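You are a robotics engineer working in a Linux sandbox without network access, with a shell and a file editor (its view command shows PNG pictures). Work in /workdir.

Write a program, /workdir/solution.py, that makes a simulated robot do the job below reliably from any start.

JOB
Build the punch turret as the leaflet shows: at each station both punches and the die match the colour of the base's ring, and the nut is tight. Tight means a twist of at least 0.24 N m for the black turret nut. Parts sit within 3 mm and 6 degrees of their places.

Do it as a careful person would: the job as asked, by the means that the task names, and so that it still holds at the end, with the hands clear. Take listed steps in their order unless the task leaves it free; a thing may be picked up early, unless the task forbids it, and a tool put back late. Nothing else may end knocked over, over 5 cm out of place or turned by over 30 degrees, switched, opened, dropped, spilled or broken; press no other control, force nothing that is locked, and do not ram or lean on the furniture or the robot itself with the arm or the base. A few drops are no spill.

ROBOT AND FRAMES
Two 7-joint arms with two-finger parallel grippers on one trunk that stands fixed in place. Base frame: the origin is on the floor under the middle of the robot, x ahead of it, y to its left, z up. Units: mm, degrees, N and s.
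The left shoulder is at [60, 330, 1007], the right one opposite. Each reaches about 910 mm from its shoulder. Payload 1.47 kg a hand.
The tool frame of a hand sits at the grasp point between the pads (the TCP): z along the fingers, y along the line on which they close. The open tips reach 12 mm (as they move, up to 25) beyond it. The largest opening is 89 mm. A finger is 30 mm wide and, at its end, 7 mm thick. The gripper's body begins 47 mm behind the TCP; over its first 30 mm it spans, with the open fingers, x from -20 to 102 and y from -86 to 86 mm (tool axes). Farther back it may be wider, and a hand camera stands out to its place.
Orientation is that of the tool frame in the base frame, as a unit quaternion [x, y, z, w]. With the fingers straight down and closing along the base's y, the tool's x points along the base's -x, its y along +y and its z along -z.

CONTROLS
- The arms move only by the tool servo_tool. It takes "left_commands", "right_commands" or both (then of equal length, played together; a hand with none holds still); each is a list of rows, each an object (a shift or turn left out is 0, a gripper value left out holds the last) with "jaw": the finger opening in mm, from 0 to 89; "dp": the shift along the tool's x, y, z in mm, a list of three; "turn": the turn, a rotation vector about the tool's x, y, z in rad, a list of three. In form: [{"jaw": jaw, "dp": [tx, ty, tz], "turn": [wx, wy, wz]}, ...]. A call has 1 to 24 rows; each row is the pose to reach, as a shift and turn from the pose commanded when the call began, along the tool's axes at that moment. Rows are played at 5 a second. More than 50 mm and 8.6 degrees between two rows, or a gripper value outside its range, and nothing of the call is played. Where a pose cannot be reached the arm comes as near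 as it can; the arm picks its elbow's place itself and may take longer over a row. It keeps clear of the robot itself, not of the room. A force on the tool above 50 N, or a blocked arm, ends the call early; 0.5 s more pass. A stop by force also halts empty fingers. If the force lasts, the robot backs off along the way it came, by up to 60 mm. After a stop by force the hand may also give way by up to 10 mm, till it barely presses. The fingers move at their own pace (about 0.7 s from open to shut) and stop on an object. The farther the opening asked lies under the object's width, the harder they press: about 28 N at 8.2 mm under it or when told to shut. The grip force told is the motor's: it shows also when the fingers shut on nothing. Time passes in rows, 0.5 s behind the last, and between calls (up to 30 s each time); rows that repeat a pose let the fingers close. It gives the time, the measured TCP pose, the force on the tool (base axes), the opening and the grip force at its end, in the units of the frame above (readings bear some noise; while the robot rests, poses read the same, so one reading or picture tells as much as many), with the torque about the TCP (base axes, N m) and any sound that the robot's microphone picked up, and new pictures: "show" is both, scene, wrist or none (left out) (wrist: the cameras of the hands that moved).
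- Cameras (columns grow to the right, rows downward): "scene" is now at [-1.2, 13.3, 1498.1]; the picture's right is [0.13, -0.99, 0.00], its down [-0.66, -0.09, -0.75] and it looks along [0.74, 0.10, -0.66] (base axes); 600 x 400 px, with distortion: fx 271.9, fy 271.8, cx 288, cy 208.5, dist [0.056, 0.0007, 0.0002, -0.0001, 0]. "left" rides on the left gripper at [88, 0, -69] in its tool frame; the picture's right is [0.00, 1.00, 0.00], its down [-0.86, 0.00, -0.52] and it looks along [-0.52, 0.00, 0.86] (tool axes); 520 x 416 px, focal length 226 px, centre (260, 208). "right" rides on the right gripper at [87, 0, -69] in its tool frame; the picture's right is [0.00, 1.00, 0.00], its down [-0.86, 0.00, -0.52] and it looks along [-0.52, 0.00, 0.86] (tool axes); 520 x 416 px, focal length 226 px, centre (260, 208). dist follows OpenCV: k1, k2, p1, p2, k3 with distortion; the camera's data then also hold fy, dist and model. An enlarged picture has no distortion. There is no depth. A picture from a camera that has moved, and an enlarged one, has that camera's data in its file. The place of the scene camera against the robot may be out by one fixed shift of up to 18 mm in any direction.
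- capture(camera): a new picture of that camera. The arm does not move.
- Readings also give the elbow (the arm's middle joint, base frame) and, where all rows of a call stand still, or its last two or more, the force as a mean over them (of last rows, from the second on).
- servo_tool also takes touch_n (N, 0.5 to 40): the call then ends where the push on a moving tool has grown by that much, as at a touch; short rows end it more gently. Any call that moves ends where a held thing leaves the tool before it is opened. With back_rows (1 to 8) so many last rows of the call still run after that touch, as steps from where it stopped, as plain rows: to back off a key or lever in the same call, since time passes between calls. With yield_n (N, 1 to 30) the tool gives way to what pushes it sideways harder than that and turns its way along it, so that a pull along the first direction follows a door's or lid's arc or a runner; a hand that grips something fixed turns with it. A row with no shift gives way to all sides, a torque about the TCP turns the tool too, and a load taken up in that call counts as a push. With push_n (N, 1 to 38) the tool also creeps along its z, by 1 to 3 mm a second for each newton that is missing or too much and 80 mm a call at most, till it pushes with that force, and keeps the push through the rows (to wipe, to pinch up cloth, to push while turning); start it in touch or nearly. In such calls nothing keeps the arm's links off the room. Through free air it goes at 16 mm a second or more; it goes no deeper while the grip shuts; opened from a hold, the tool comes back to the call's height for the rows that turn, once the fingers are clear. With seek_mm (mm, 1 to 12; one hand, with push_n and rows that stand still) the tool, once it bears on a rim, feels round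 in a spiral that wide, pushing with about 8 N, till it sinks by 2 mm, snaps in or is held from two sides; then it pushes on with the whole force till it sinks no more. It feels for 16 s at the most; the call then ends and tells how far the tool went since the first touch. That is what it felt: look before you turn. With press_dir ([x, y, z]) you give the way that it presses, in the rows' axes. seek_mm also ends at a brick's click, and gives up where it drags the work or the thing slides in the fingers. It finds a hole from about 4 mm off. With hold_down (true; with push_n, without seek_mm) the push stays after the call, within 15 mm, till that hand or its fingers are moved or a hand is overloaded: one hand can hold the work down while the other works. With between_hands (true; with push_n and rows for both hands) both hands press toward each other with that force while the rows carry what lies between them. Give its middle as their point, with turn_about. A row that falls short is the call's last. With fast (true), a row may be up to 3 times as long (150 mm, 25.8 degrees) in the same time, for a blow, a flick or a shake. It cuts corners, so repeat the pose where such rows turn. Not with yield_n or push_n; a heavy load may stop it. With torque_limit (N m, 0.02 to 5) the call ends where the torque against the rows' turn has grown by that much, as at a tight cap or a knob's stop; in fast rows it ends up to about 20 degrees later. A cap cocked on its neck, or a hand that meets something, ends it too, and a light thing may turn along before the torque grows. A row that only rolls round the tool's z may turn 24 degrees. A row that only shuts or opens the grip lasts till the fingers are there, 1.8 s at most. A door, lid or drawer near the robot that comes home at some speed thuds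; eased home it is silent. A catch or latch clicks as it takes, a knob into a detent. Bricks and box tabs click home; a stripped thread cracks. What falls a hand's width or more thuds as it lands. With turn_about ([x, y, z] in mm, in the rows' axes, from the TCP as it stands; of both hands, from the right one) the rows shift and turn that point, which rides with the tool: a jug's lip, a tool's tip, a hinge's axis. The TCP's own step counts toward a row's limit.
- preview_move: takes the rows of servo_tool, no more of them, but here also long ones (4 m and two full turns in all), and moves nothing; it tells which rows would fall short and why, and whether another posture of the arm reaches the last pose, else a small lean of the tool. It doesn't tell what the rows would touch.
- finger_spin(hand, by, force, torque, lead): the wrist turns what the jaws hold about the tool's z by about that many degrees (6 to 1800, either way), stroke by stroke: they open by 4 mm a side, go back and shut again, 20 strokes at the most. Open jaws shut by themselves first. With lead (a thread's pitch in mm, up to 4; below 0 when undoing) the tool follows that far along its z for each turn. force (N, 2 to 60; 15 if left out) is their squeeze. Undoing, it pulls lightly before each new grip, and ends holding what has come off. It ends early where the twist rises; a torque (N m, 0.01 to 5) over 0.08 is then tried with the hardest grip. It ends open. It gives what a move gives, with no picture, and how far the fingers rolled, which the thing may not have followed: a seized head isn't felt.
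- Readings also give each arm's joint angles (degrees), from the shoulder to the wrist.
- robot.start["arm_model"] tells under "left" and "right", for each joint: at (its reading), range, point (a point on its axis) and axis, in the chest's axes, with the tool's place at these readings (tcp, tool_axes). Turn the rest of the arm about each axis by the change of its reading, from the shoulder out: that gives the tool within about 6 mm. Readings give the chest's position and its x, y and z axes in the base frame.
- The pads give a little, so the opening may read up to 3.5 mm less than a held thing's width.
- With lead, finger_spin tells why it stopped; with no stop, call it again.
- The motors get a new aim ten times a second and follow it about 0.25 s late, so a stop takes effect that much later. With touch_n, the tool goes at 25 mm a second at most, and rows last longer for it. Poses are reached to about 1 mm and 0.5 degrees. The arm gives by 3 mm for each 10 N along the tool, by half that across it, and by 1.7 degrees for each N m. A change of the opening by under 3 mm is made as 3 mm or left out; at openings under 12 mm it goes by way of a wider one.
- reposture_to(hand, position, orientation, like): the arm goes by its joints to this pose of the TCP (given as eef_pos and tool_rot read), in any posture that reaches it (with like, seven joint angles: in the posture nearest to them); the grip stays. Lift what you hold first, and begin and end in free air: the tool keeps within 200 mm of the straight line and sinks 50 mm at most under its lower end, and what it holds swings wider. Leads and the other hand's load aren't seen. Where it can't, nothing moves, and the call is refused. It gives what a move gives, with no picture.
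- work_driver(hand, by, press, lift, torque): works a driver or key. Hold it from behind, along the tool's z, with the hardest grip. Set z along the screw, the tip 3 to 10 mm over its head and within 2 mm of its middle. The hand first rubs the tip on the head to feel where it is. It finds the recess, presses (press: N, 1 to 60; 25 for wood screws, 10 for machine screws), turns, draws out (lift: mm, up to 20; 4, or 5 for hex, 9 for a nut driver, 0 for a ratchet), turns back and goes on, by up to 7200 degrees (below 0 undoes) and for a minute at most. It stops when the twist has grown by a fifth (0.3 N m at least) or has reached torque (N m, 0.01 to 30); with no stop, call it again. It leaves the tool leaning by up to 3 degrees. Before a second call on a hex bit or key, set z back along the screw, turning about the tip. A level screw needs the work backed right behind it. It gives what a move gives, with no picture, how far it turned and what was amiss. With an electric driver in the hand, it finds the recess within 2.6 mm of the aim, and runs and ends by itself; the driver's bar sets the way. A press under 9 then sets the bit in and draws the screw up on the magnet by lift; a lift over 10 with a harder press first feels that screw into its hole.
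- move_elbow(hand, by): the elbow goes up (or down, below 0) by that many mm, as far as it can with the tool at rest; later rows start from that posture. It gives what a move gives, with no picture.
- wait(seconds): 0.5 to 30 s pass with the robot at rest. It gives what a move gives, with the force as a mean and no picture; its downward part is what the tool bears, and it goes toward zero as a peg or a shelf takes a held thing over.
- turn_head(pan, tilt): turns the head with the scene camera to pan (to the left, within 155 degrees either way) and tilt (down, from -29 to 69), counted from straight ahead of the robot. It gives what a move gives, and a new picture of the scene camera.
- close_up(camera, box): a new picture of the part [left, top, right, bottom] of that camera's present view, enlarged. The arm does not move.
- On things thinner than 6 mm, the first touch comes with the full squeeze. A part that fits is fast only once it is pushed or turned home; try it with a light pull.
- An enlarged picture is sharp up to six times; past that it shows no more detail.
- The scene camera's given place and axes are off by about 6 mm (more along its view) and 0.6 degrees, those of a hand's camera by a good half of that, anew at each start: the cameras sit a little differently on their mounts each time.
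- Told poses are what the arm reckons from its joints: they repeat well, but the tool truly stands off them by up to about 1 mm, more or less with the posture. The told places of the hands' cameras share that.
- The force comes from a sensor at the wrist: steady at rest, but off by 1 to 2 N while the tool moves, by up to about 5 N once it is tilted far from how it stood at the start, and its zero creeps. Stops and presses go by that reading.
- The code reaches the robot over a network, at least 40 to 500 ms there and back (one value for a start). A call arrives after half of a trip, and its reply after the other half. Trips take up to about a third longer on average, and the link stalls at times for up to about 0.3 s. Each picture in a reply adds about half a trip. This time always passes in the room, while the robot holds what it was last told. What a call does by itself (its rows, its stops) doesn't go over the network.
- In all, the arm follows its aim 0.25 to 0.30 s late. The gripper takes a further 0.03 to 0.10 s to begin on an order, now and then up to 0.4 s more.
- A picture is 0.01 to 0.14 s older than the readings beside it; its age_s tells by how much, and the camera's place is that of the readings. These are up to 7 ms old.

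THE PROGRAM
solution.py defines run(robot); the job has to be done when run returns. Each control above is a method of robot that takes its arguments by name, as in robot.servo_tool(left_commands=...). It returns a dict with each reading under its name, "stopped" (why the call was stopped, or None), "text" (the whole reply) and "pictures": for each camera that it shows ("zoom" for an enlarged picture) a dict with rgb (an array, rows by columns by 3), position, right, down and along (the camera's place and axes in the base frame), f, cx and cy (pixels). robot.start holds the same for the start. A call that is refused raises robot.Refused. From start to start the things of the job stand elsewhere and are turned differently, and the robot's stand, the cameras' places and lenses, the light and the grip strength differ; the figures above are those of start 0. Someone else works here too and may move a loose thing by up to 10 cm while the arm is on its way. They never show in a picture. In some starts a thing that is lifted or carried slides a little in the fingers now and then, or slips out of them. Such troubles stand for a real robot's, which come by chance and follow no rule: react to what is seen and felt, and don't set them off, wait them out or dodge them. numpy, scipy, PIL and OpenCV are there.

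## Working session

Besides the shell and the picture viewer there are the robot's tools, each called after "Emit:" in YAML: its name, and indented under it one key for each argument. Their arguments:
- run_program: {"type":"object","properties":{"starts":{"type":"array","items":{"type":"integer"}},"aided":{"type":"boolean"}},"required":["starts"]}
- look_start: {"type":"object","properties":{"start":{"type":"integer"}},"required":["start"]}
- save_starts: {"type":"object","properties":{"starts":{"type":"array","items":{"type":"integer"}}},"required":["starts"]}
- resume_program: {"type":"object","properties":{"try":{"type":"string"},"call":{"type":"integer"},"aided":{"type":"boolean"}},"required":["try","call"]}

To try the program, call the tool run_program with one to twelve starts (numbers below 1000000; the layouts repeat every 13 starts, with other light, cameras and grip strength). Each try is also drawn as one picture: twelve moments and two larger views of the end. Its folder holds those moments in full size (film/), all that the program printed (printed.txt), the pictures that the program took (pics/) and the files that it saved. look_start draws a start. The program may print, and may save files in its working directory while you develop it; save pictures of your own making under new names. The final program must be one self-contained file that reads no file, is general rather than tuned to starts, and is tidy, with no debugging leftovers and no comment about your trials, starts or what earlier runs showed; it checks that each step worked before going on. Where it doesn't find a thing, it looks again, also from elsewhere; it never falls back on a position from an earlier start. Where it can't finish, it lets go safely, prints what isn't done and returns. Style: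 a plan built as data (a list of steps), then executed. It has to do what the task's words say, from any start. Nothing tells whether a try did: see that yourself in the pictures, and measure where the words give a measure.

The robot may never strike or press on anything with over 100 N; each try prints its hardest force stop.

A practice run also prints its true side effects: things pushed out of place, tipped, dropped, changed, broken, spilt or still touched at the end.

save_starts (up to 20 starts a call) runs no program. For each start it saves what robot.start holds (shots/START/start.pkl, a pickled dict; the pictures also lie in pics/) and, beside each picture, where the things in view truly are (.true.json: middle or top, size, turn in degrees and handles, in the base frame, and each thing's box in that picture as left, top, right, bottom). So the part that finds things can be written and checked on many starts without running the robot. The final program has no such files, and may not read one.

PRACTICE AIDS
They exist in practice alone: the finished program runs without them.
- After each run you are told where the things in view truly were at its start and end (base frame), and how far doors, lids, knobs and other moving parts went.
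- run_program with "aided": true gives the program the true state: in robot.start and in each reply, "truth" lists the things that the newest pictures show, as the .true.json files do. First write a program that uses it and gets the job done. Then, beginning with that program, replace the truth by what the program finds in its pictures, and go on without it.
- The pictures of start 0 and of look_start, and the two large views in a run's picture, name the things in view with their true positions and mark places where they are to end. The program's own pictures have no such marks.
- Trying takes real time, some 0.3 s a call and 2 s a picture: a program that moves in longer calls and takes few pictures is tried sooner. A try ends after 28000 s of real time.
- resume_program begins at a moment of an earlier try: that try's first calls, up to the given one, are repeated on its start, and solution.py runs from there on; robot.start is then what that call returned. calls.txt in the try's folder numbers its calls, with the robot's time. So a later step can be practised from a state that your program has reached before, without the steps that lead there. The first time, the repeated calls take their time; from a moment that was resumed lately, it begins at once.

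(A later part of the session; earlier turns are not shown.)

```bash
cd /workdir; rm -rf dev/src_033; cp -r src dev/src_033; sh dev/mk.sh; cat src/10_parts.py src/25_shape.py; grep -n -E "open\(|pickle|truth|import " solution.py; wc solution.py
```

```text
BENCH_HEIGHT, BENCH_EDGE = 890.0, 400.0
BASE_PLACE = Pose([575, 100, BENCH_HEIGHT]).spun(-3)
STATIONS = compass(45 + 90 * np.arange(4)) * 47.0
TIP_RADIUS = {'red': 5.6, 'green': 3.6}
PLATES = ('base', 'die table', 'guide')

# solids: stacked cylinders (radius, bottom, top), measured from the foot; outlines: the cue that tells each
# from its background; circles and holes: (radius, height, cue inside or outside), round its axis or round
# each station; band: radius, bottom and top of the coloured band on its wall; square: height of the square hole.
Shape = namedtuple('Shape', 'solids outlines circles holes band square', defaults=((), (), (), None, None))


@lru_cache(maxsize=None)
def shape_of(kind, colour):
    tip = TIP_RADIUS.get(colour, 0)
    return {
        'base': Shape([(76, 0, 30), (18, 30, 79), (12.8, 79, 201), (5, 201, 216)],
                      holes=[(20.5, 30, '+ring'), (14.4, 30, '-ring')]),
        'lower punch': Shape([(12.5, 0, 9), (9.5, 18, 72), (tip, 76, 89), (8.3, 9, 18), (5, 72, 76), (2, 89, 90)],
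                             3 * ['any'], [(tip - 0.75, 90, '-dark'), (11.8, 0, '+any')], band=(9.57, 33.9, 53.8)),
        'die table': Shape([(67.7, 0, 26.7), (17.8, 26.7, 49)], 2 * ['any'], holes=[(15.9, 26.7, '+any')], square=49),
        'die': Shape([(14.8, 0, 22)], band=(14.9, 8.3, 13.3), circles=[
            (13.7, 22, f'+{colour}'), (9, 22, f'-{colour}'), (14.3, 0, '+any'), (tip, 0, '+dark')]),
        'spacer': Shape([(18, 0, 42)], ['any'], [(r, z, cue) for z in (0, 42)
                                                 for r, cue in ((17.9, '+brass'), (13.3, '-brass'))]),
        'guide': Shape([(67.6, 0, 21.6), (17.7, 21.6, 36)], ['blue', 'any'], holes=[(10.4, 21.6, '+any')], square=36),
        'nut': Shape([(17.7, 3, 16), (14.35, 0, 3)], ['dark', 'any'], [(5.1, 0, '+any'), (5.1, 16, '+any')]),
        'upper punch': Shape([(tip - 0.2, 0, 15.5), (9.2, 15.5, 85), (12.35, 85, 94), (9, 94, 95)], 3 * ['dark'],
                             [(9.05, 95, f'+{colour}')], band=(9.55, 43.8, 60)),
    }[kind]


# The pads' lowest corner is `low` over the part's foot, and the part's axis is `ahead` of the pads' middle.
Grip = namedtuple('Grip', 'tilt low ahead width')

# stock: height of the foot over the bench as the part is laid out, and what holds it there; plate and seat:
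# the plate that takes it and the height of its foot over that plate's; fall: how far it may sink into its
# seat by itself; grips: those for a part that stands, the usual one first; side_grips: those for one that lies.
Handling = namedtuple('Handling', 'stock holder plate seat fall grips side_grips', defaults=[()])
HANDLING = {
    'base': Handling(0, None, None, 0, 0, [Grip(60, 83, 5, 20), Grip(45, 83, 5, 20)]),
    'lower punch': Handling(8, 'lower block', 'base', 14, 0, [Grip(60, 36.5, 10, 19), Grip(25, 52, 0, 19)],
                            [Grip(60, 33, 17, 19), Grip(72, 33, 16, 19), Grip(60, 21, 17, 19), Grip(45, 38, 17, 19),
                             Grip(90, 22, 12, 19), Grip(90, 40, 12, 19)]),
    'die table': Handling(10, 'board', 'base', 79, 0, [Grip(45, 29.5, 4, 36), Grip(25, 29.5, 0, 36)]),
    'die': Handling(8, 'rack plate', 'die table', 12, 12,
                    [Grip(60, 8, 8.5, 29.5), Grip(25, 8, 0, 29.5), Grip(60, 16.5, 10, 29.5)],
                    [Grip(68, 5.5, 12, 29.5), Grip(60, -4, 14, 29.5), Grip(90, -4, 11, 29.5),
                     Grip(60, 16.5, 10, 29.5)]),
    'spacer': Handling(10, 'board', 'die table', 49, 0, [Grip(45, 15, 3, 36), Grip(25, 15, 0, 36)],
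                       [Grip(60, 10, 11, 36), Grip(45, 6, 11, 36), Grip(90, 6, 11, 36)]),
    'guide': Handling(10, 'board', 'die table', 91, 0, [Grip(45, 24, 4, 35), Grip(25, 24, 0, 35)]),
    'nut': Handling(10, 'board', 'guide', 45, 0, [Grip(45, 3, 4, 35), Grip(25, 3, 0, 35)],
                    [Grip(68, 2.5, 9, 35), Grip(90, -7, 11, 35)]),
    'upper punch': Handling(8, 'upper block', 'guide', -62, 52,
                            [Grip(60, 83.5, 10, 24.5), Grip(50, 83.5, 5, 24.5), Grip(60, 55, 10, 19)],
                            [Grip(60, 43, 17, 19), Grip(72, 43, 16, 19), Grip(45, 46, 17, 19), Grip(60, 22, 17, 19),
                             Grip(90, 24, 12, 19), Grip(90, 44, 12, 19)]),
}
KIT = ([(kind, None) for kind in (*PLATES, 'spacer', 'nut')]
       + [(kind, colour) for kind in ('lower punch', 'die', 'upper punch') for colour in 2 * list(TIP_RADIUS)])


def column(centre, top, radius, half_length=0, half_width=0, yaw=0):
    """An obstacle that reaches up to some height, within a radius of a rectangle."""
    return centre[0], centre[1], top, radius, half_length, half_width, np.radians(yaw)


class Part:
    """A thing of the kit and where it is believed to be: its foot, with its axis along z."""

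    def __init__(self, kind, colour=None, pose=None):
        self.kind, self.colour, self.pose = kind, colour, pose
        self.shape = shape_of(kind, colour)
        self.height = max(top for _, _, top in self.shape.solids)
        self.radius = max(r for r, _, _ in self.shape.solids)
        self.fitted = self.lost = False
        self.fumbles = self.misses = 0

    def __str__(self):
        return f'{self.colour} {self.kind}' if self.colour else self.kind

    def at(self, pose):
        return Part(self.kind, self.colour, pose)

    @property
    def middle(self):
        return self.pose(UP * self.height / 2)

    @property
    def lies(self):
        return 45 < self.pose.lean < 135

    def reversed(self, pose):
        """The pose that fills the same room with the part's ends exchanged."""
        return pose * Pose(UP * self.height, turn([180, 0, 0]))

    def lookalike(self):
        """The part end for end, with its band or its main body left in place."""
        _, bottom, top = self.shape.band or self.shape.solids[0]
        return self.at(self.pose * Pose(UP * (bottom + top), turn([180, 0, 0])))

    def attitudes(self, slopes=()):
        """Poses with its middle on the origin: upright and, given some slopes, upside down and on its side."""
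        if self.kind in PLATES:
            tips = [np.zeros(3), *compass(np.arange(0, 360, 45)) * 15] if any(slopes) else [np.zeros(3)]
            rots = [turn(tip) @ turn(UP * yaw) for tip, yaw in product(tips, range(-40, 50, 10))]
        else:
            ways = range(0, 180 if self.kind == 'spacer' else 360, 10 if self.height > 50 else 20)
            rots = [np.eye(3)] + [turn([180, 0, 0])] * (bool(slopes) and self.kind in ('die', 'nut', 'upper punch'))
            rots += [turn(UP * way) @ turn([0, 90 + slope, 0]) for way, slope in product(ways, slopes)]
        return [Pose(-rot[:, 2] * self.height / 2, rot) for rot in rots]

    def resting(self, slopes=()):
        """The same attitudes, raised to rest on the origin."""
        return [pose.shifted(-UP * pose(self.hull())[:, 2].min()) for pose in self.attitudes(slopes)]

    def hull(self):
        """Points on its surface and axis, in its own frame."""
        ring = np.vstack([compass(np.arange(0, 360, 15 if self.radius > 30 else 30)), np.zeros(3)])
        return np.vstack([ring * r + z * UP for r, bottom, top in self.shape.solids
                          for z in np.linspace(bottom, top, int((top - bottom) / 20) + 2)])

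    def columns(self):
        """Upright columns that contain it."""
        if self.pose.lean < 10:
            return [column(self.pose.p, self.pose.p[2] + top, r) for r, _, top in self.shape.solids]
        return [column(p, p[2] + r, r) for r, bottom, top in self.shape.solids
                for p in self.pose(np.linspace(bottom, top, int((top - bottom) / r) + 2)[:, None] * UP)]

    def hides(self, points, eye):
        """Which of the points it hides from an eye."""
        back = self.pose.inverse()
        start = back(points)
        ray = back(eye) - start
        radius, bottom, top = np.array(self.shape.solids, float).T[:, :, None]
        rise = np.where(abs(ray[:, 2]) < 1e-6, 1e-6, ray[:, 2])
        ends = (np.array([bottom + 0.3, top - 0.3]) - start[:, 2]) / rise
        enter, leave = np.maximum(ends.min(0), 0), np.minimum(ends.max(0), 1)
        nearest = -(start[:, :2] * ray[:, :2]).sum(1) / ((ray[:, :2] ** 2).sum(1) + 1e-9)
        passing = start[:, :2] + np.clip(nearest, enter, leave)[..., None] * ray[:, :2]
        return ((enter < leave) & (np.linalg.norm(passing, axis=-1) < radius - 0.3)).any(0)

    def edges(self, eye):
        """The edges that face an eye, as rows of point, direction, way to the cue's side, and cue."""
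        eye, shape, rows = self.pose.inverse()(eye), self.shape, []

        def add(points, along, across, cue):
            channel, sign = CUES[cue]
            rows.append(np.column_stack([*np.broadcast_arrays(points, along, sign * across),
                                         np.full(len(points), channel)]))

        def spokes(radius):
            return compass(np.linspace(0, 360, int(np.clip(3 * radius, 16, 72)), endpoint=False))

        def circle(out, radius, centre, across, cue):
            add(centre + out * radius, np.cross(UP, out), across, cue)

        def walls(radius, bottom, top, cue):
            half = np.degrees(np.arccos(min(1, radius / np.hypot(*eye[:2]))))
            heights = np.arange(bottom + 1.5, top - 1, 2.5)[:, None] * UP
            for out in compass(bearing(eye) + np.array([half, -half])) if half > 25 else ():
                add(out * radius + heights, UP, -out, cue)

        for (radius, bottom, top), outline in zip(shape.solids, shape.outlines):
            out = spokes(radius)
            walls(radius, bottom, top, outline)
            for z, face_seen in ((bottom, eye[2] < bottom), (top, eye[2] > top)):
                wall_seen = out @ eye > radius
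                shown = wall_seen | face_seen if outline == 'any' else wall_seen != face_seen
                inward = -out[shown] * radius + UP * ((bottom + top) / 2 - z)
                circle(out[shown], radius, z * UP, inward, outline)
        for marks, centres in ((shape.circles, [np.zeros(3)]), (shape.holes, STATIONS)):
            for (radius, z, cue), centre in product(marks, centres):
                if (eye[2] > z) == (z > 0):
                    out = spokes(radius)
                    circle(out, radius, centre + z * UP, -out if cue[0] == '+' else out, cue[1:])
        if shape.band:
            radius, *ends = shape.band
            out = spokes(radius)
            out = out[(unit(eye - out * radius - ends[1] * UP) * out).sum(1) * np.ptp(ends) > 2]
            walls(*shape.band, self.colour)
            for z, way in zip(ends, (UP, -UP)):
                circle(out, radius, z * UP, way, self.colour)
        for out in compass(np.arange(0, 360, 90)) if shape.square else ():
            side = np.cross(UP, out)
            add(out * 10.3 + shape.square * UP + np.linspace(-8, 8, 9)[:, None] * side, side, out, 'any')
        rows = np.vstack(rows or [np.zeros((0, 10))])
        return np.column_stack([self.pose(rows[:, :3]), rows[:, 3:6] @ self.pose.rot.T,
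                                rows[:, 6:9] @ self.pose.rot.T, rows[:, 9]])


class Fixture:
    """A box that stays where it is: the board, the pieces of the rack, or the leaflet."""
    SIZES = {'board': (420, 170, 10), 'rack plate': (240, 260, 8), 'lower block': (44, 260, 17),
             'upper block': (44, 260, 50), 'leaflet': (2, 420, 297)}
    colour = None
    fitted = lost = False

    def __init__(self, kind, pose):
        self.kind, self.pose, self.size = kind, pose, np.array(self.SIZES[kind], float)

    def at(self, pose):
        return Fixture(self.kind, pose)

    @property
    def middle(self):
        return self.pose(UP * self.size[2] / 2)

    def columns(self):
        """Upright columns that contain it: one, or a flight of them if it leans."""
        steps = self.pose(np.linspace(0, self.size[2], 7 if self.pose.lean > 1 else 2)[:, None] * UP)
        return [column((a + b) / 2, b[2], 0, (self.size[0] + length((b - a)[:2])) / 2, self.size[1] / 2, self.pose.yaw)
                for a, b in zip(steps, steps[1:])]

    def hides(self, points, eye):
        """Which of the points it hides from an eye."""
        start, end = ((np.asarray(p) - self.middle) @ self.pose.rot for p in (points, eye))
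        half = np.maximum(self.size / 2 - 0.3, 0)
        ends = (np.array([-half, half])[:, None] - start) / (end - start + 1e-9)
        return np.maximum(ends.min(0).max(1), 0) < np.minimum(ends.max(0).min(1), 1)

    def edges(self, eye):
        """The outline of its front, in the form of Part.edges."""
        corners = self.pose(self.size * [(-0.5, -0.5, 0), (-0.5, 0.5, 0), (-0.5, 0.5, 1), (-0.5, -0.5, 1)])
        return np.array([(*point, *unit(b - a), *unit(self.middle - point), CUES['any'][0])
                         for a, b in zip(corners, np.roll(corners, 1, 0)) for point in np.linspace(a, b, 40)])
PAD_MIDDLE = np.array([0.0, 0.0, 4.5])

# The gripper as tapered blocks in the tool frame: middle and half size at either end.
BODY_BLOCKS = np.array([((0, 0, -47), (21, 48, 0), (0, 0, -80), (26, 48, 0)),
                        ((0, 0, -80), (26, 48, 0), (0, 0, -160), (38, 48, 0)),
                        ((0, 0, -160), (40, 48, 0), (0, 0, -200), (42, 48, 0)),
                        ((-46, 0, -85), (11, 18, 0), (-46, 0, -122), (11, 18, 0)),
                        ((86, 0, -67), (16, 17, 0), (97, 0, -96), (16, 17, 0)),
                        ((80, 0, -97), (0, 5, 6), (35, 0, -125), (0, 5, 6))], float)


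def finger_blocks(jaw):
    gap = jaw / 2
    tip = np.sqrt(55 ** 2 - (gap - 8) ** 2) - 30
    finger = np.array([((0, gap + 3.5, tip), (15, 3.5, 0), (0, gap + 3.5, tip - 40), (15, 3.5, 0)),
                       ((0, gap + 11, tip - 10), (9, 4, 0), (0, gap + 11, tip - 42), (9, 4, 0)),
                       ((0, gap + 12, tip - 42), (15, 8, 0), (0, 22, -60), (15, 8, 0)),
                       ((0, gap + 15, tip - 48), (8, 0, 9), (0, min(gap + 53, 86), tip - 72 - gap / 4), (8, 0, 9))])
    return np.concatenate([finger, finger * [[1, -1, 1], [1, 1, 1], [1, -1, 1], [1, 1, 1]]])


@lru_cache(maxsize=None)
def hand_points(jaw):
    """Points on the gripper's surface, for clearance checks."""
    points = []
    for start, start_half, end, end_half in (*finger_blocks(jaw), *BODY_BLOCKS):
        pitch = 5 if start[2] > -45 else 9
        for t in np.linspace(0, 1, int(np.linalg.norm(end - start) / pitch) + 2):
            half = start_half + (end_half - start_half) * t
            ticks = [np.linspace(-1, 1, int(2 * h / pitch) + 2) if h else [0.0] for h in half]
            grid = np.stack(np.meshgrid(*ticks), -1).reshape(-1, 3)
            if 0 < t < 1:
                grid = grid[abs(grid).max(1) == 1]
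            points.append(start + (end - start) * t + grid * half)
    return np.vstack(points)


def hold_of(grip):
    """The tool's pose in the frame of the part that it grips."""
    rot, tilt = attitude(0, grip.tilt), np.radians(grip.tilt)
    return Pose([-grip.ahead, 0, grip.low + 20 * np.cos(tilt) + 15 * np.sin(tilt)] - rot @ PAD_MIDDLE, rot)


def rear_of(tool):
    """The level direction in which the hand backs away."""
    return -unit((tool.axis + 0.01 * tool.rot[:, 0]) * [1, 1, 0])


def higher_than(columns, height):
    return columns[columns[:, 2] > height]


def offsets(points, columns):
    """How far each point is outside and over each column that comes near."""
    middle = points[:, :2].mean(0)
    span = np.hypot(*(points[:, :2] - middle).T).max()
    near = np.hypot(*(columns[:, :2] - middle).T) - columns[:, 3:6].sum(1) < span + 110
    x, y, top, radius, *half, yaw = np.float32(higher_than(columns[near], points[:, 2].min() - 110).T)
    px, py, pz = np.float32(points.T[:, :, None])
    along = abs((px - x) * np.cos(yaw) + (py - y) * np.sin(yaw)) - half[0]
    across = abs((py - y) * np.cos(yaw) - (px - x) * np.sin(yaw)) - half[1]
    return from_corner(along, across) - radius, pz - top


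def from_corner(a, b):
    """Signed distance from the quadrant in which both coordinates are negative."""
    return np.sqrt(np.maximum(a, 0) ** 2 + np.maximum(b, 0) ** 2) + np.minimum(np.maximum(a, b), 0)


def gaps(points, columns):
    """Distance of each point from the nearest column."""
    return from_corner(*offsets(points, columns)).min(1, initial=110)


def rise_to_clear(points, columns, margin):
    """How far the points must rise to be level with the top of every column within a margin of them."""
    out, over = offsets(points, columns)
    return -float(over[out < margin].min(initial=110))


def link_gaps(tool, elbows, wrists, columns):
    """Clearance of forearm and wrist, for each of several postures."""
    knuckle = tool([0, 0, -235])
    balls = [wrists + (elbows - wrists) * t for t in (0, 0.15, 0.3, 0.5, 0.75, 1)] + [(wrists + knuckle) / 2]
    return gaps(np.vstack(balls), columns).reshape(len(balls), -1).min(0) - 60
6:from collections import namedtuple
7:from functools import lru_cache, partial
8:from itertools import chain, groupby, islice, product
10:import cv2
11:import numpy as np
12:from scipy.optimize import least_squares
13:from scipy.spatial.distance import cdist
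14:from scipy.spatial.transform import Rotation as Rot
 1898 11785 97616 solution.py
```

Emit:
run_program:
  starts: [1001,1002,1003,1004,1005,1006,1007,1008,1009,1010,1011,1012]

```text
start 1001: the program ran to its end; ended at 1119 s after 718 calls; force stops 0; side effects: none; picture: runs/034_start1001/film.png
truly, at the start (base frame, mm): turret base middle [602.0, 111.0, 998.0], turned -90.0 degrees; silver die table middle [546.0, 345.0, 924.0], turned -96.0 degrees; blue punch guide middle [715.0, 328.0, 918.0], turned -96.0 degrees; brass turret spacer middle [845.0, 275.0, 921.0], turned -96.0 degrees; green lower punch middle [596.0, -91.0, 943.0], turned -98.0 degrees; green die middle [522.0, -80.0, 909.0], turned -98.0 degrees; green upper punch middle [680.0, -103.0, 945.0], turned -98.0 degrees; red lower punch middle [578.0, -213.0, 943.0], turned -98.0 degrees; red die middle [504.0, -202.0, 909.0], turned -98.0 degrees; red upper punch middle [662.0, -225.0, 945.0], turned -98.0 degrees; green lower punch middle [587.0, -152.0, 943.0], turned -98.0 degrees; green die middle [513.0, -141.0, 909.0], turned -98.0 degrees; green upper punch middle [671.0, -164.0, 945.0], turned -98.0 degrees; red lower punch middle [569.0, -275.0, 943.0], turned -98.0 degrees; red die middle [495.0, -264.0, 909.0], turned -98.0 degrees; red upper punch middle [654.0, -287.0, 945.0], turned -98.0 degrees
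truly, at the end (base frame, mm): turret base middle [581.0, 97.0, 998.0], turned -96.0 degrees; silver die table middle [581.0, 97.0, 993.0], turned -96.0 degrees; blue punch guide middle [581.0, 96.0, 1078.0], turned -96.0 degrees; brass turret spacer middle [582.0, 97.0, 1039.0], turned -101.0 degrees; green lower punch middle [551.0, 133.0, 949.0], turned -99.0 degrees; green die middle [551.0, 133.0, 992.0], turned -111.0 degrees; green upper punch middle [552.0, 133.0, 1045.0], turned -149.0 degrees; red lower punch middle [618.0, 126.0, 949.0], turned -169.0 degrees; red die middle [618.0, 126.0, 992.0], turned -153.0 degrees; red upper punch middle [545.0, 67.0, 1045.0], turned -68.0 degrees; green lower punch middle [611.0, 61.0, 949.0], turned 16.0 degrees; green die middle [611.0, 61.0, 992.0], turned -47.0 degrees; green upper punch middle [611.0, 61.0, 1045.0], turned -78.0 degrees; red lower punch middle [545.0, 67.0, 949.0], turned -109.0 degrees; red die middle [545.0, 67.0, 992.0], turned -110.0 degrees; red upper punch middle [617.0, 127.0, 1045.0], turned -108.0 degrees
The turret is built.

start 1002: the program ran to its end; ended at 1289 s after 800 calls; force stops 0; side effects: none; picture: runs/034_start1002/film.png
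truly, at the start (base frame, mm): turret base middle [584.0, 91.0, 998.0], turned -103.0 degrees; silver die table middle [544.0, 332.0, 924.0], turned -87.0 degrees; blue punch guide middle [713.0, 342.0, 918.0], turned -87.0 degrees; brass turret spacer middle [851.0, 310.0, 921.0], turned -87.0 degrees; green lower punch middle [554.0, -94.0, 943.0], turned -78.0 degrees; green die middle [481.0, -110.0, 909.0], turned -78.0 degrees; green upper punch middle [637.0, -76.0, 945.0], turned -78.0 degrees; red lower punch middle [580.0, -215.0, 943.0], turned -78.0 degrees; red die middle [507.0, -231.0, 909.0], turned -78.0 degrees; red upper punch middle [663.0, -197.0, 945.0], turned -78.0 degrees; green lower punch middle [567.0, -155.0, 943.0], turned -78.0 degrees; green die middle [494.0, -170.0, 909.0], turned -78.0 degrees; green upper punch middle [650.0, -137.0, 945.0], turned -78.0 degrees; red lower punch middle [593.0, -276.0, 943.0], turned -78.0 degrees; red die middle [519.0, -292.0, 909.0], turned -78.0 degrees; red upper punch middle [676.0, -258.0, 945.0], turned -78.0 degrees
truly, at the end (base frame, mm): turret base middle [577.0, 98.0, 998.0], turned -93.0 degrees; silver die table middle [577.0, 98.0, 993.0], turned -93.0 degrees; blue punch guide middle [577.0, 98.0, 1078.0], turned -93.0 degrees; brass turret spacer middle [577.0, 98.0, 1039.0], turned -89.0 degrees; green lower punch middle [546.0, 133.0, 949.0], turned -85.0 degrees; green die middle [546.0, 133.0, 992.0], turned -82.0 degrees; green upper punch middle [546.0, 132.0, 1045.0], turned -122.0 degrees; red lower punch middle [612.0, 129.0, 949.0], turned -147.0 degrees; red die middle [612.0, 129.0, 992.0], turned -132.0 degrees; red upper punch middle [543.0, 66.0, 1046.0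], turned -82.0 degrees; green lower punch middle [608.0, 63.0, 949.0], turned -26.0 degrees; green die middle [608.0, 63.0, 992.0], turned -39.0 degrees; green upper punch middle [609.0, 63.0, 1045.0], turned -71.0 degrees; red lower punch middle [542.0, 67.0, 949.0], turned -86.0 degrees; red die middle [542.0, 67.0, 992.0], turned -84.0 degrees; red upper punch middle [612.0, 129.0, 1045.0], turned -75.0 degrees
Setback: the green upper punch slipped out of the left hand
The turret is built.

start 1003: the program ran to its end; ended at 1123 s after 742 calls; force stops 0; side effects: none; picture: runs/034_start1003/film.png
truly, at the start (base frame, mm): turret base middle [585.0, 110.0, 998.0], turned -87.0 degrees; silver die table middle [513.0, 306.0, 924.0], turned -87.0 degrees; blue punch guide middle [683.0, 315.0, 918.0], turned -87.0 degrees; brass turret spacer middle [820.0, 281.0, 921.0], turned -87.0 degrees; green lower punch middle [588.0, -76.0, 943.0], turned -88.0 degrees; green die middle [513.0, -79.0, 909.0], turned -88.0 degrees; green upper punch middle [673.0, -72.0, 945.0], turned -88.0 degrees; red lower punch middle [593.0, -200.0, 943.0], turned -88.0 degrees; red die middle [518.0, -202.0, 909.0], turned -88.0 degrees; red upper punch middle [678.0, -196.0, 945.0], turned -88.0 degrees; green lower punch middle [591.0, -138.0, 943.0], turned -88.0 degrees; green die middle [516.0, -140.0, 909.0], turned -88.0 degrees; green upper punch middle [676.0, -134.0, 945.0], turned -88.0 degrees; red lower punch middle [596.0, -261.0, 943.0], turned -88.0 degrees; red die middle [521.0, -264.0, 909.0], turned -88.0 degrees; red upper punch middle [681.0, -258.0, 945.0], turned -88.0 degrees
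truly, at the end (base frame, mm): turret base middle [576.0, 100.0, 998.0], turned -92.0 degrees; silver die table middle [576.0, 100.0, 993.0], turned -92.0 degrees; blue punch guide middle [576.0, 100.0, 1078.0], turned -92.0 degrees; brass turret spacer middle [576.0, 100.0, 1039.0], turned -90.0 degrees; green lower punch middle [544.0, 135.0, 949.0], turned -81.0 degrees; green die middle [544.0, 134.0, 992.0], turned -101.0 degrees; green upper punch middle [544.0, 135.0, 1045.0], turned -133.0 degrees; red lower punch middle [610.0, 131.0, 949.0], turned -155.0 degrees; red die middle [610.0, 132.0, 992.0], turned -148.0 degrees; red upper punch middle [541.0, 68.0, 1045.0], turned -103.0 degrees; green lower punch middle [608.0, 66.0, 949.0], turned -5.0 degrees; green die middle [608.0, 66.0, 992.0], turned -42.0 degrees; green upper punch middle [608.0, 66.0, 1045.0], turned -71.0 degrees; red lower punch middle [542.0, 68.0, 949.0], turned -96.0 degrees; red die middle [541.0, 68.0, 992.0], turned -107.0 degrees; red upper punch middle [611.0, 131.0, 1045.0], turned -132.0 degrees
Setback: the nut is not where it was
The turret is built.

start 1004: the program ran to its end; ended at 1077 s after 725 calls; force stops 0; side effects: none; picture: runs/034_start1004/film.png
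truly, at the start (base frame, mm): turret base middle [645.0, 85.0, 998.0], turned -73.0 degrees; silver die table middle [549.0, 346.0, 924.0], turned -95.0 degrees; blue punch guide middle [718.0, 331.0, 918.0], turned -95.0 degrees; brass turret spacer middle [849.0, 279.0, 921.0], turned -95.0 degrees; green lower punch middle [581.0, -88.0, 943.0], turned -95.0 degrees; green die middle [506.0, -81.0, 909.0], turned -95.0 degrees; green upper punch middle [666.0, -96.0, 945.0], turned -95.0 degrees; red lower punch middle [569.0, -211.0, 943.0], turned -95.0 degrees; red die middle [495.0, -204.0, 909.0], turned -95.0 degrees; red upper punch middle [654.0, -219.0, 945.0], turned -95.0 degrees; green lower punch middle [575.0, -150.0, 943.0], turned -95.0 degrees; green die middle [501.0, -143.0, 909.0], turned -95.0 degrees; green upper punch middle [660.0, -158.0, 945.0], turned -95.0 degrees; red lower punch middle [564.0, -273.0, 943.0], turned -95.0 degrees; red die middle [489.0, -266.0, 909.0], turned -95.0 degrees; red upper punch middle [648.0, -281.0, 945.0], turned -95.0 degrees
truly, at the end (base frame, mm): turret base middle [574.0, 96.0, 998.0], turned -93.0 degrees; silver die table middle [574.0, 96.0, 993.0], turned -93.0 degrees; blue punch guide middle [574.0, 96.0, 1078.0], turned -93.0 degrees; brass turret spacer middle [574.0, 95.0, 1039.0], turned -98.0 degrees; green lower punch middle [543.0, 130.0, 949.0], turned -98.0 degrees; green die middle [543.0, 130.0, 992.0], turned -97.0 degrees; green upper punch middle [542.0, 130.0, 1045.0], turned -145.0 degrees; red lower punch middle [609.0, 127.0, 949.0], turned -164.0 degrees; red die middle [609.0, 127.0, 992.0], turned -153.0 degrees; red upper punch middle [540.0, 64.0, 1045.0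], turned -67.0 degrees; green lower punch middle [606.0, 60.0, 949.0], turned -8.0 degrees; green die middle [606.0, 61.0, 992.0], turned -95.0 degrees; green upper punch middle [606.0, 61.0, 1045.0], turned -78.0 degrees; red lower punch middle [540.0, 64.0, 949.0], turned -94.0 degrees; red die middle [539.0, 64.0, 992.0], turned -110.0 degrees; red upper punch middle [609.0, 127.0, 1045.0], turned -129.0 degrees
The turret is built.

start 1005: the program ran to its end; ended at 1031 s after 714 calls; force stops 0; side effects: none; picture: runs/034_start1005/film.png
truly, at the start (base frame, mm): turret base middle [611.0, 87.0, 998.0], turned -72.0 degrees; silver die table middle [550.0, 339.0, 924.0], turned -98.0 degrees; blue punch guide middle [718.0, 316.0, 918.0], turned -98.0 degrees; brass turret spacer middle [846.0, 258.0, 921.0], turned -98.0 degrees; green lower punch middle [573.0, -81.0, 943.0], turned -90.0 degrees; green die middle [498.0, -80.0, 909.0], turned -90.0 degrees; green upper punch middle [658.0, -81.0, 945.0], turned -90.0 degrees; red lower punch middle [572.0, -205.0, 943.0], turned -90.0 degrees; red die middle [497.0, -204.0, 909.0], turned -90.0 degrees; red upper punch middle [657.0, -205.0, 945.0], turned -90.0 degrees; green lower punch middle [573.0, -143.0, 943.0], turned -90.0 degrees; green die middle [498.0, -142.0, 909.0], turned -90.0 degrees; green upper punch middle [658.0, -143.0, 945.0], turned -90.0 degrees; red lower punch middle [572.0, -267.0, 943.0], turned -90.0 degrees; red die middle [497.0, -266.0, 909.0], turned -90.0 degrees; red upper punch middle [657.0, -267.0, 945.0], turned -90.0 degrees
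truly, at the end (base frame, mm): turret base middle [575.0, 96.0, 998.0], turned -93.0 degrees; silver die table middle [574.0, 96.0, 993.0], turned -93.0 degrees; blue punch guide middle [574.0, 97.0, 1078.0], turned -92.0 degrees; brass turret spacer middle [574.0, 96.0, 1039.0], turned -101.0 degrees; green lower punch middle [543.0, 131.0, 949.0], turned -83.0 degrees; green die middle [543.0, 131.0, 992.0], turned -87.0 degrees; green upper punch middle [542.0, 131.0, 1045.0], turned -148.0 degrees; red lower punch middle [610.0, 128.0, 949.0], turned -157.0 degrees; red die middle [609.0, 128.0, 992.0], turned -147.0 degrees; red upper punch middle [539.0, 65.0, 1045.0], turned -89.0 degrees; green lower punch middle [606.0, 62.0, 949.0], turned -8.0 degrees; green die middle [606.0, 62.0, 992.0], turned -93.0 degrees; green upper punch middle [606.0, 63.0, 1045.0], turned -82.0 degrees; red lower punch middle [540.0, 65.0, 949.0], turned -98.0 degrees; red die middle [540.0, 64.0, 992.0], turned -100.0 degrees; red upper punch middle [609.0, 129.0, 1045.0], turned -119.0 degrees
The turret is built.

start 1006: the program ran to its end; ended at 1329 s after 841 calls; force stops 0; side effects: none; picture: runs/034_start1006/film.png
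truly, at the start (base frame, mm): turret base middle [663.0, 91.0, 998.0], turned -99.0 degrees; silver die table middle [563.0, 316.0, 924.0], turned -87.0 degrees; blue punch guide middle [733.0, 324.0, 918.0], turned -87.0 degrees; brass turret spacer middle [870.0, 291.0, 921.0], turned -87.0 degrees; green lower punch middle [561.0, -84.0, 943.0], turned -88.0 degrees; green die middle [486.0, -88.0, 909.0], turned -88.0 degrees; green upper punch middle [646.0, -81.0, 945.0], turned -88.0 degrees; red lower punch middle [566.0, -208.0, 943.0], turned -88.0 degrees; red die middle [491.0, -211.0, 909.0], turned -88.0 degrees; red upper punch middle [651.0, -205.0, 945.0], turned -88.0 degrees; green lower punch middle [563.0, -146.0, 943.0], turned -88.0 degrees; green die middle [489.0, -150.0, 909.0], turned -88.0 degrees; green upper punch middle [648.0, -143.0, 945.0], turned -88.0 degrees; red lower punch middle [569.0, -270.0, 943.0], turned -88.0 degrees; red die middle [494.0, -273.0, 909.0], turned -88.0 degrees; red upper punch middle [653.0, -267.0, 945.0], turned -88.0 degrees
truly, at the end (base frame, mm): turret base middle [579.0, 98.0, 998.0], turned -93.0 degrees; silver die table middle [580.0, 97.0, 993.0], turned -93.0 degrees; blue punch guide middle [579.0, 98.0, 1078.0], turned -92.0 degrees; brass turret spacer middle [580.0, 98.0, 1039.0], turned -85.0 degrees; green lower punch middle [548.0, 133.0, 949.0], turned -91.0 degrees; green die middle [548.0, 132.0, 992.0], turned -84.0 degrees; green upper punch middle [547.0, 132.0, 1045.0], turned -133.0 degrees; red lower punch middle [614.0, 129.0, 949.0], turned -156.0 degrees; red die middle [614.0, 129.0, 992.0], turned -149.0 degrees; red upper punch middle [544.0, 65.0, 1045.0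], turned -46.0 degrees; green lower punch middle [611.0, 63.0, 949.0], turned -35.0 degrees; green die middle [611.0, 63.0, 992.0], turned -43.0 degrees; green upper punch middle [611.0, 64.0, 1045.0], turned -77.0 degrees; red lower punch middle [545.0, 66.0, 949.0], turned -96.0 degrees; red die middle [544.0, 66.0, 992.0], turned -97.0 degrees; red upper punch middle [614.0, 130.0, 1045.0], turned -78.0 degrees
Setback: the red upper punch slipped out of the right hand
The turret is built.

start 1007: the program ran to its end; ended at 1235 s after 865 calls; force stops 0; side effects: none; picture: runs/034_start1007/film.png
truly, at the start (base frame, mm): turret base middle [584.0, 109.0, 998.0], turned -113.0 degrees; silver die table middle [527.0, 321.0, 924.0], turned -81.0 degrees; blue punch guide middle [694.0, 348.0, 918.0], turned -81.0 degrees; brass turret spacer middle [834.0, 329.0, 921.0], turned -81.0 degrees; green lower punch middle [555.0, -62.0, 943.0], turned -88.0 degrees; green die middle [480.0, -65.0, 909.0], turned -88.0 degrees; green upper punch middle [640.0, -58.0, 945.0], turned -88.0 degrees; red lower punch middle [560.0, -186.0, 943.0], turned -88.0 degrees; red die middle [485.0, -188.0, 909.0], turned -88.0 degrees; red upper punch middle [645.0, -182.0, 945.0], turned -88.0 degrees; green lower punch middle [557.0, -124.0, 943.0], turned -88.0 degrees; green die middle [482.0, -126.0, 909.0], turned -88.0 degrees; green upper punch middle [642.0, -120.0, 945.0], turned -88.0 degrees; red lower punch middle [562.0, -247.0, 943.0], turned -88.0 degrees; red die middle [487.0, -250.0, 909.0], turned -88.0 degrees; red upper punch middle [647.0, -244.0, 945.0], turned -88.0 degrees
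truly, at the end (base frame, mm): turret base middle [576.0, 103.0, 998.0], turned -95.0 degrees; silver die table middle [576.0, 103.0, 993.0], turned -94.0 degrees; blue punch guide middle [576.0, 103.0, 1078.0], turned -94.0 degrees; brass turret spacer middle [576.0, 103.0, 1039.0], turned 45.0 degrees; green lower punch middle [546.0, 139.0, 949.0], turned -98.0 degrees; green die middle [545.0, 139.0, 992.0], turned -80.0 degrees; green upper punch middle [546.0, 139.0, 1045.0], turned -138.0 degrees; red lower punch middle [612.0, 134.0, 949.0], turned -157.0 degrees; red die middle [612.0, 133.0, 992.0], turned -145.0 degrees; red upper punch middle [540.0, 73.0, 1045.0], turned -99.0 degrees; green lower punch middle [607.0, 67.0, 949.0], turned -83.0 degrees; green die middle [606.0, 67.0, 992.0], turned -46.0 degrees; green upper punch middle [606.0, 68.0, 1045.0], turned -76.0 degrees; red lower punch middle [540.0, 73.0, 949.0], turned -98.0 degrees; red die middle [540.0, 73.0, 992.0], turned -110.0 degrees; red upper punch middle [612.0, 134.0, 1045.0], turned -90.0 degrees
Setback: the spacer is not where it was
Setback: the nut slipped out of the left hand
The turret is built.

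start 1008: the program ran to its end; ended at 1124 s after 792 calls; force stops 0; side effects: none; picture: runs/034_start1008/film.png
truly, at the start (base frame, mm): turret base middle [619.0, 105.0, 998.0], turned -85.0 degrees; silver die table middle [564.0, 327.0, 924.0], turned -84.0 degrees; blue punch guide middle [733.0, 345.0, 918.0], turned -84.0 degrees; brass turret spacer middle [872.0, 320.0, 921.0], turned -84.0 degrees; green lower punch middle [615.0, -73.0, 943.0], turned -103.0 degrees; green die middle [542.0, -55.0, 909.0], turned -103.0 degrees; green upper punch middle [698.0, -92.0, 945.0], turned -103.0 degrees; red lower punch middle [586.0, -193.0, 943.0], turned -103.0 degrees; red die middle [513.0, -176.0, 909.0], turned -103.0 degrees; red upper punch middle [669.0, -213.0, 945.0], turned -103.0 degrees; green lower punch middle [600.0, -133.0, 943.0], turned -103.0 degrees; green die middle [528.0, -115.0, 909.0], turned -103.0 degrees; green upper punch middle [683.0, -153.0, 945.0], turned -103.0 degrees; red lower punch middle [572.0, -253.0, 943.0], turned -103.0 degrees; red die middle [499.0, -236.0, 909.0], turned -103.0 degrees; red upper punch middle [654.0, -273.0, 945.0], turned -103.0 degrees
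truly, at the end (base frame, mm): turret base middle [580.0, 99.0, 998.0], turned -93.0 degrees; silver die table middle [581.0, 99.0, 993.0], turned -93.0 degrees; blue punch guide middle [581.0, 99.0, 1078.0], turned -93.0 degrees; brass turret spacer middle [581.0, 99.0, 1039.0], turned -96.0 degrees; green lower punch middle [549.0, 133.0, 949.0], turned -110.0 degrees; green die middle [549.0, 134.0, 992.0], turned -105.0 degrees; green upper punch middle [550.0, 134.0, 1045.0], turned -149.0 degrees; red lower punch middle [616.0, 131.0, 949.0], turned -171.0 degrees; red die middle [616.0, 130.0, 992.0], turned -171.0 degrees; red upper punch middle [545.0, 67.0, 1045.0], turned -56.0 degrees; green lower punch middle [612.0, 64.0, 949.0], turned 24.0 degrees; green die middle [612.0, 64.0, 992.0], turned -93.0 degrees; green upper punch middle [612.0, 64.0, 1045.0], turned -74.0 degrees; red lower punch middle [545.0, 68.0, 949.0], turned -72.0 degrees; red die middle [545.0, 67.0, 992.0], turned -95.0 degrees; red upper punch middle [615.0, 130.0, 1045.0], turned -173.0 degrees
Setback: the green die is not where it was
The turret is built.

start 1009: the program ran to its end; ended at 1122 s after 738 calls; force stops 0; side effects: none; picture: runs/034_start1009/film.png
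truly, at the start (base frame, mm): turret base middle [626.0, 99.0, 998.0], turned -81.0 degrees; silver die table middle [550.0, 293.0, 924.0], turned -90.0 degrees; blue punch guide middle [720.0, 292.0, 918.0], turned -90.0 degrees; brass turret spacer middle [854.0, 252.0, 921.0], turned -90.0 degrees; green lower punch middle [628.0, -78.0, 943.0], turned -109.0 degrees; green die middle [557.0, -53.0, 909.0], turned -109.0 degrees; green upper punch middle [708.0, -106.0, 945.0], turned -109.0 degrees; red lower punch middle [587.0, -195.0, 943.0], turned -109.0 degrees; red die middle [516.0, -171.0, 909.0], turned -109.0 degrees; red upper punch middle [667.0, -223.0, 945.0], turned -109.0 degrees; green lower punch middle [607.0, -137.0, 943.0], turned -109.0 degrees; green die middle [536.0, -112.0, 909.0], turned -109.0 degrees; green upper punch middle [688.0, -164.0, 945.0], turned -109.0 degrees; red lower punch middle [567.0, -254.0, 943.0], turned -109.0 degrees; red die middle [496.0, -229.0, 909.0], turned -109.0 degrees; red upper punch middle [647.0, -282.0, 945.0], turned -109.0 degrees
truly, at the end (base frame, mm): turret base middle [575.0, 98.0, 998.0], turned -93.0 degrees; silver die table middle [576.0, 98.0, 993.0], turned -93.0 degrees; blue punch guide middle [576.0, 98.0, 1078.0], turned -93.0 degrees; brass turret spacer middle [576.0, 98.0, 1039.0], turned -91.0 degrees; green lower punch middle [545.0, 133.0, 949.0], turned -103.0 degrees; green die middle [545.0, 134.0, 992.0], turned -150.0 degrees; green upper punch middle [545.0, 133.0, 1045.0], turned -156.0 degrees; red lower punch middle [611.0, 129.0, 949.0], turned -157.0 degrees; red die middle [611.0, 129.0, 992.0], turned -179.0 degrees; red upper punch middle [541.0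, 67.0, 1045.0], turned -79.0 degrees; green lower punch middle [606.0, 63.0, 949.0], turned 17.0 degrees; green die middle [607.0, 63.0, 992.0], turned -45.0 degrees; green upper punch middle [607.0, 62.0, 1045.0], turned -78.0 degrees; red lower punch middle [540.0, 67.0, 949.0], turned -78.0 degrees; red die middle [541.0, 67.0, 992.0], turned -98.0 degrees; red upper punch middle [611.0, 129.0, 1045.0], turned 177.0 degrees
The turret is built.

start 1010: the program ran to its end; ended at 1086 s after 736 calls; force stops 0; side effects: none; picture: runs/034_start1010/film.png
truly, at the start (base frame, mm): turret base middle [652.0, 86.0, 998.0], turned -96.0 degrees; silver die table middle [507.0, 307.0, 924.0], turned -87.0 degrees; blue punch guide middle [676.0, 316.0, 918.0], turned -87.0 degrees; brass turret spacer middle [813.0, 283.0, 921.0], turned -87.0 degrees; green lower punch middle [574.0, -102.0, 943.0], turned -92.0 degrees; green die middle [499.0, -99.0, 909.0], turned -92.0 degrees; green upper punch middle [659.0, -105.0, 945.0], turned -92.0 degrees; red lower punch middle [569.0, -225.0, 943.0], turned -92.0 degrees; red die middle [494.0, -223.0, 909.0], turned -92.0 degrees; red upper punch middle [654.0, -229.0, 945.0], turned -92.0 degrees; green lower punch middle [571.0, -164.0, 943.0], turned -92.0 degrees; green die middle [497.0, -161.0, 909.0], turned -92.0 degrees; green upper punch middle [656.0, -167.0, 945.0], turned -92.0 degrees; red lower punch middle [567.0, -287.0, 943.0], turned -92.0 degrees; red die middle [492.0, -285.0, 909.0], turned -92.0 degrees; red upper punch middle [652.0, -291.0, 945.0], turned -92.0 degrees
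truly, at the end (base frame, mm): turret base middle [578.0, 95.0, 998.0], turned -94.0 degrees; silver die table middle [578.0, 94.0, 993.0], turned -94.0 degrees; blue punch guide middle [578.0, 94.0, 1078.0], turned -93.0 degrees; brass turret spacer middle [578.0, 94.0, 1039.0], turned -91.0 degrees; green lower punch middle [547.0, 130.0, 949.0], turned -101.0 degrees; green die middle [547.0, 130.0, 992.0], turned -93.0 degrees; green upper punch middle [548.0, 129.0, 1045.0], turned -130.0 degrees; red lower punch middle [613.0, 126.0, 949.0], turned -160.0 degrees; red die middle [613.0, 125.0, 992.0], turned -144.0 degrees; red upper punch middle [543.0, 63.0, 1045.0], turned -61.0 degrees; green lower punch middle [609.0, 59.0, 949.0], turned 14.0 degrees; green die middle [609.0, 59.0, 992.0], turned -94.0 degrees; green upper punch middle [610.0, 59.0, 1045.0], turned -89.0 degrees; red lower punch middle [543.0, 64.0, 949.0], turned -102.0 degrees; red die middle [543.0, 63.0, 992.0], turned -103.0 degrees; red upper punch middle [614.0, 125.0, 1045.0], turned -100.0 degrees
The turret is built.

start 1011: the program ran to its end; ended at 1330 s after 731 calls; force stops 0; side effects: none; picture: runs/034_start1011/film.png
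truly, at the start (base frame, mm): turret base middle [616.0, 100.0, 998.0], turned -87.0 degrees; silver die table middle [544.0, 371.0, 924.0], turned -100.0 degrees; blue punch guide middle [711.0, 340.0, 918.0], turned -100.0 degrees; brass turret spacer middle [836.0, 277.0, 921.0], turned -100.0 degrees; green lower punch middle [576.0, -54.0, 943.0], turned -82.0 degrees; green die middle [502.0, -65.0, 909.0], turned -82.0 degrees; green upper punch middle [660.0, -42.0, 945.0], turned -82.0 degrees; red lower punch middle [594.0, -177.0, 943.0], turned -82.0 degrees; red die middle [520.0, -188.0, 909.0], turned -82.0 degrees; red upper punch middle [678.0, -164.0, 945.0], turned -82.0 degrees; green lower punch middle [585.0, -115.0, 943.0], turned -82.0 degrees; green die middle [511.0, -126.0, 909.0], turned -82.0 degrees; green upper punch middle [669.0, -103.0, 945.0], turned -82.0 degrees; red lower punch middle [603.0, -238.0, 943.0], turned -82.0 degrees; red die middle [529.0, -249.0, 909.0], turned -82.0 degrees; red upper punch middle [687.0, -226.0, 945.0], turned -82.0 degrees
truly, at the end (base frame, mm): turret base middle [576.0, 101.0, 998.0], turned -93.0 degrees; silver die table middle [576.0, 101.0, 993.0], turned -93.0 degrees; blue punch guide middle [576.0, 101.0, 1078.0], turned -92.0 degrees; brass turret spacer middle [576.0, 101.0, 1039.0], turned -103.0 degrees; green lower punch middle [544.0, 135.0, 949.0], turned -89.0 degrees; green die middle [544.0, 135.0, 992.0], turned -93.0 degrees; green upper punch middle [544.0, 135.0, 1045.0], turned -141.0 degrees; red lower punch middle [611.0, 132.0, 949.0], turned -150.0 degrees; red die middle [611.0, 132.0, 992.0], turned -148.0 degrees; red upper punch middle [542.0, 69.0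, 1045.0], turned -92.0 degrees; green lower punch middle [608.0, 66.0, 949.0], turned -94.0 degrees; green die middle [608.0, 66.0, 992.0], turned -93.0 degrees; green upper punch middle [608.0, 66.0, 1045.0], turned -72.0 degrees; red lower punch middle [541.0, 70.0, 949.0], turned -89.0 degrees; red die middle [541.0, 69.0, 992.0], turned -103.0 degrees; red upper punch middle [611.0, 132.0, 1045.0], turned -135.0 degrees
The turret is built.

start 1012: the program ran to its end; ended at 1110 s after 727 calls; force stops 0; side effects: none; picture: runs/034_start1012/film.png
truly, at the start (base frame, mm): turret base middle [593.0, 94.0, 998.0], turned -119.0 degrees; silver die table middle [512.0, 340.0, 924.0], turned -87.0 degrees; blue punch guide middle [682.0, 349.0, 918.0], turned -87.0 degrees; brass turret spacer middle [819.0, 317.0, 921.0], turned -87.0 degrees; green lower punch middle [594.0, -71.0, 943.0], turned -90.0 degrees; green die middle [519.0, -70.0, 909.0], turned -90.0 degrees; green upper punch middle [679.0, -71.0, 945.0], turned -90.0 degrees; red lower punch middle [593.0, -195.0, 943.0], turned -90.0 degrees; red die middle [518.0, -194.0, 909.0], turned -90.0 degrees; red upper punch middle [678.0, -195.0, 945.0], turned -90.0 degrees; green lower punch middle [593.0, -133.0, 943.0], turned -90.0 degrees; green die middle [518.0, -132.0, 909.0], turned -90.0 degrees; green upper punch middle [678.0, -133.0, 945.0], turned -90.0 degrees; red lower punch middle [593.0, -257.0, 943.0], turned -90.0 degrees; red die middle [518.0, -256.0, 909.0], turned -90.0 degrees; red upper punch middle [678.0, -257.0, 945.0], turned -90.0 degrees
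truly, at the end (base frame, mm): turret base middle [577.0, 102.0, 998.0], turned -95.0 degrees; silver die table middle [576.0, 102.0, 993.0], turned -94.0 degrees; blue punch guide middle [577.0, 102.0, 1078.0], turned -94.0 degrees; brass turret spacer middle [576.0, 102.0, 1039.0], turned -91.0 degrees; green lower punch middle [546.0, 138.0, 949.0], turned -101.0 degrees; green die middle [546.0, 138.0, 992.0], turned -94.0 degrees; green upper punch middle [546.0, 137.0, 1045.0], turned -139.0 degrees; red lower punch middle [613.0, 133.0, 949.0], turned -155.0 degrees; red die middle [612.0, 133.0, 992.0], turned -155.0 degrees; red upper punch middle [542.0, 71.0, 1045.0], turned -103.0 degrees; green lower punch middle [607.0, 67.0, 949.0], turned 10.0 degrees; green die middle [607.0, 67.0, 992.0], turned -91.0 degrees; green upper punch middle [608.0, 67.0, 1045.0], turned -68.0 degrees; red lower punch middle [541.0, 72.0, 949.0], turned -90.0 degrees; red die middle [541.0, 72.0, 992.0], turned -109.0 degrees; red upper punch middle [612.0, 133.0, 1045.0], turned -82.0 degrees
The turret is built.
```

```bash
cd /workdir; ls runs/034_start1007 runs/034_start1007/film; ls runs/034_start1007/pics | wc -l; ls runs/034_start1007/pics | head; head -5 runs/034_start1007/calls.txt | cut -c1-300; grep -H -i "finger_spin" runs/034_start*/calls.txt | cut -c1-330
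```

```text
runs/034_start1007:
calls.txt
film
film.png
pics
printed.txt
solution.py

runs/034_start1007/film:
00_0s.png
01_43s.png
02_79s.png
03_129s.png
04_201s.png
05_311s.png
06_433s.png
07_596s.png
08_738s.png
09_935s.png
10_1095s.png
11_1235s.png
354
000_left.json
000_left.png
000_right.json
000_right.png
000_scene.json
000_scene.png
004_scene.json
004_scene.png
005_zoom.json
005_zoom.png
1 3.4 s reposture_to
2 6.7 s reposture_to
3 6.8 s capture
4 6.9 s close_up
5 7.1 s close_up
runs/034_start1001/calls.txt:545 801.2 s finger_spin
runs/034_start1001/calls.txt:547 864.7 s finger_spin
runs/034_start1001/calls.txt:550 903.2 s finger_spin
runs/034_start1002/calls.txt:565 839.3 s finger_spin
runs/034_start1002/calls.txt:572 907.1 s finger_spin
runs/034_start1002/calls.txt:574 945.9 s finger_spin
runs/034_start1003/calls.txt:576 813.4 s finger_spin
runs/034_start1003/calls.txt:579 877.2 s finger_spin
runs/034_start1003/calls.txt:583 917.5 s finger_spin
runs/034_start1004/calls.txt:560 770.6 s finger_spin
runs/034_start1004/calls.txt:563 835.5 s finger_spin
runs/034_start1004/calls.txt:565 874.4 s finger_spin
runs/034_start1005/calls.txt:545 731.4 s finger_spin
runs/034_start1005/calls.txt:549 796.1 s finger_spin
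runs/034_start1005/calls.txt:555 837.7 s finger_spin
runs/034_start1006/calls.txt:569 839.7 s finger_spin
runs/034_start1006/calls.txt:576 908.4 s finger_spin
runs/034_start1006/calls.txt:578 946.0 s finger_spin
runs/034_start1007/calls.txt:691 935.2 s finger_spin
runs/034_start1007/calls.txt:698 1002.0 s finger_spin
runs/034_start1007/calls.txt:705 1044.3 s finger_spin
runs/034_start1008/calls.txt:622 823.9 s finger_spin
runs/034_start1008/calls.txt:628 889.9 s finger_spin
runs/034_start1008/calls.txt:633 929.8 s finger_spin
runs/034_start1009/calls.txt:567 805.7 s finger_spin
runs/034_start1009/calls.txt:570 869.4 s finger_spin
runs/034_start1009/calls.txt:577 912.1 s finger_spin
runs/034_start1010/calls.txt:564 779.5 s finger_spin
runs/034_start1010/calls.txt:570 846.3 s finger_spin
runs/034_start1010/calls.txt:577 890.2 s finger_spin
runs/034_start1011/calls.txt:567 963.0 s finger_spin
runs/034_start1011/calls.txt:574 1032.3 s finger_spin
runs/034_start1011/calls.txt:576 1077.1 s finger_spin
runs/034_start1012/calls.txt:558 792.5 s finger_spin
runs/034_start1012/calls.txt:565 860.0 s finger_spin
runs/034_start1012/calls.txt:568 899.3 s finger_spin
```

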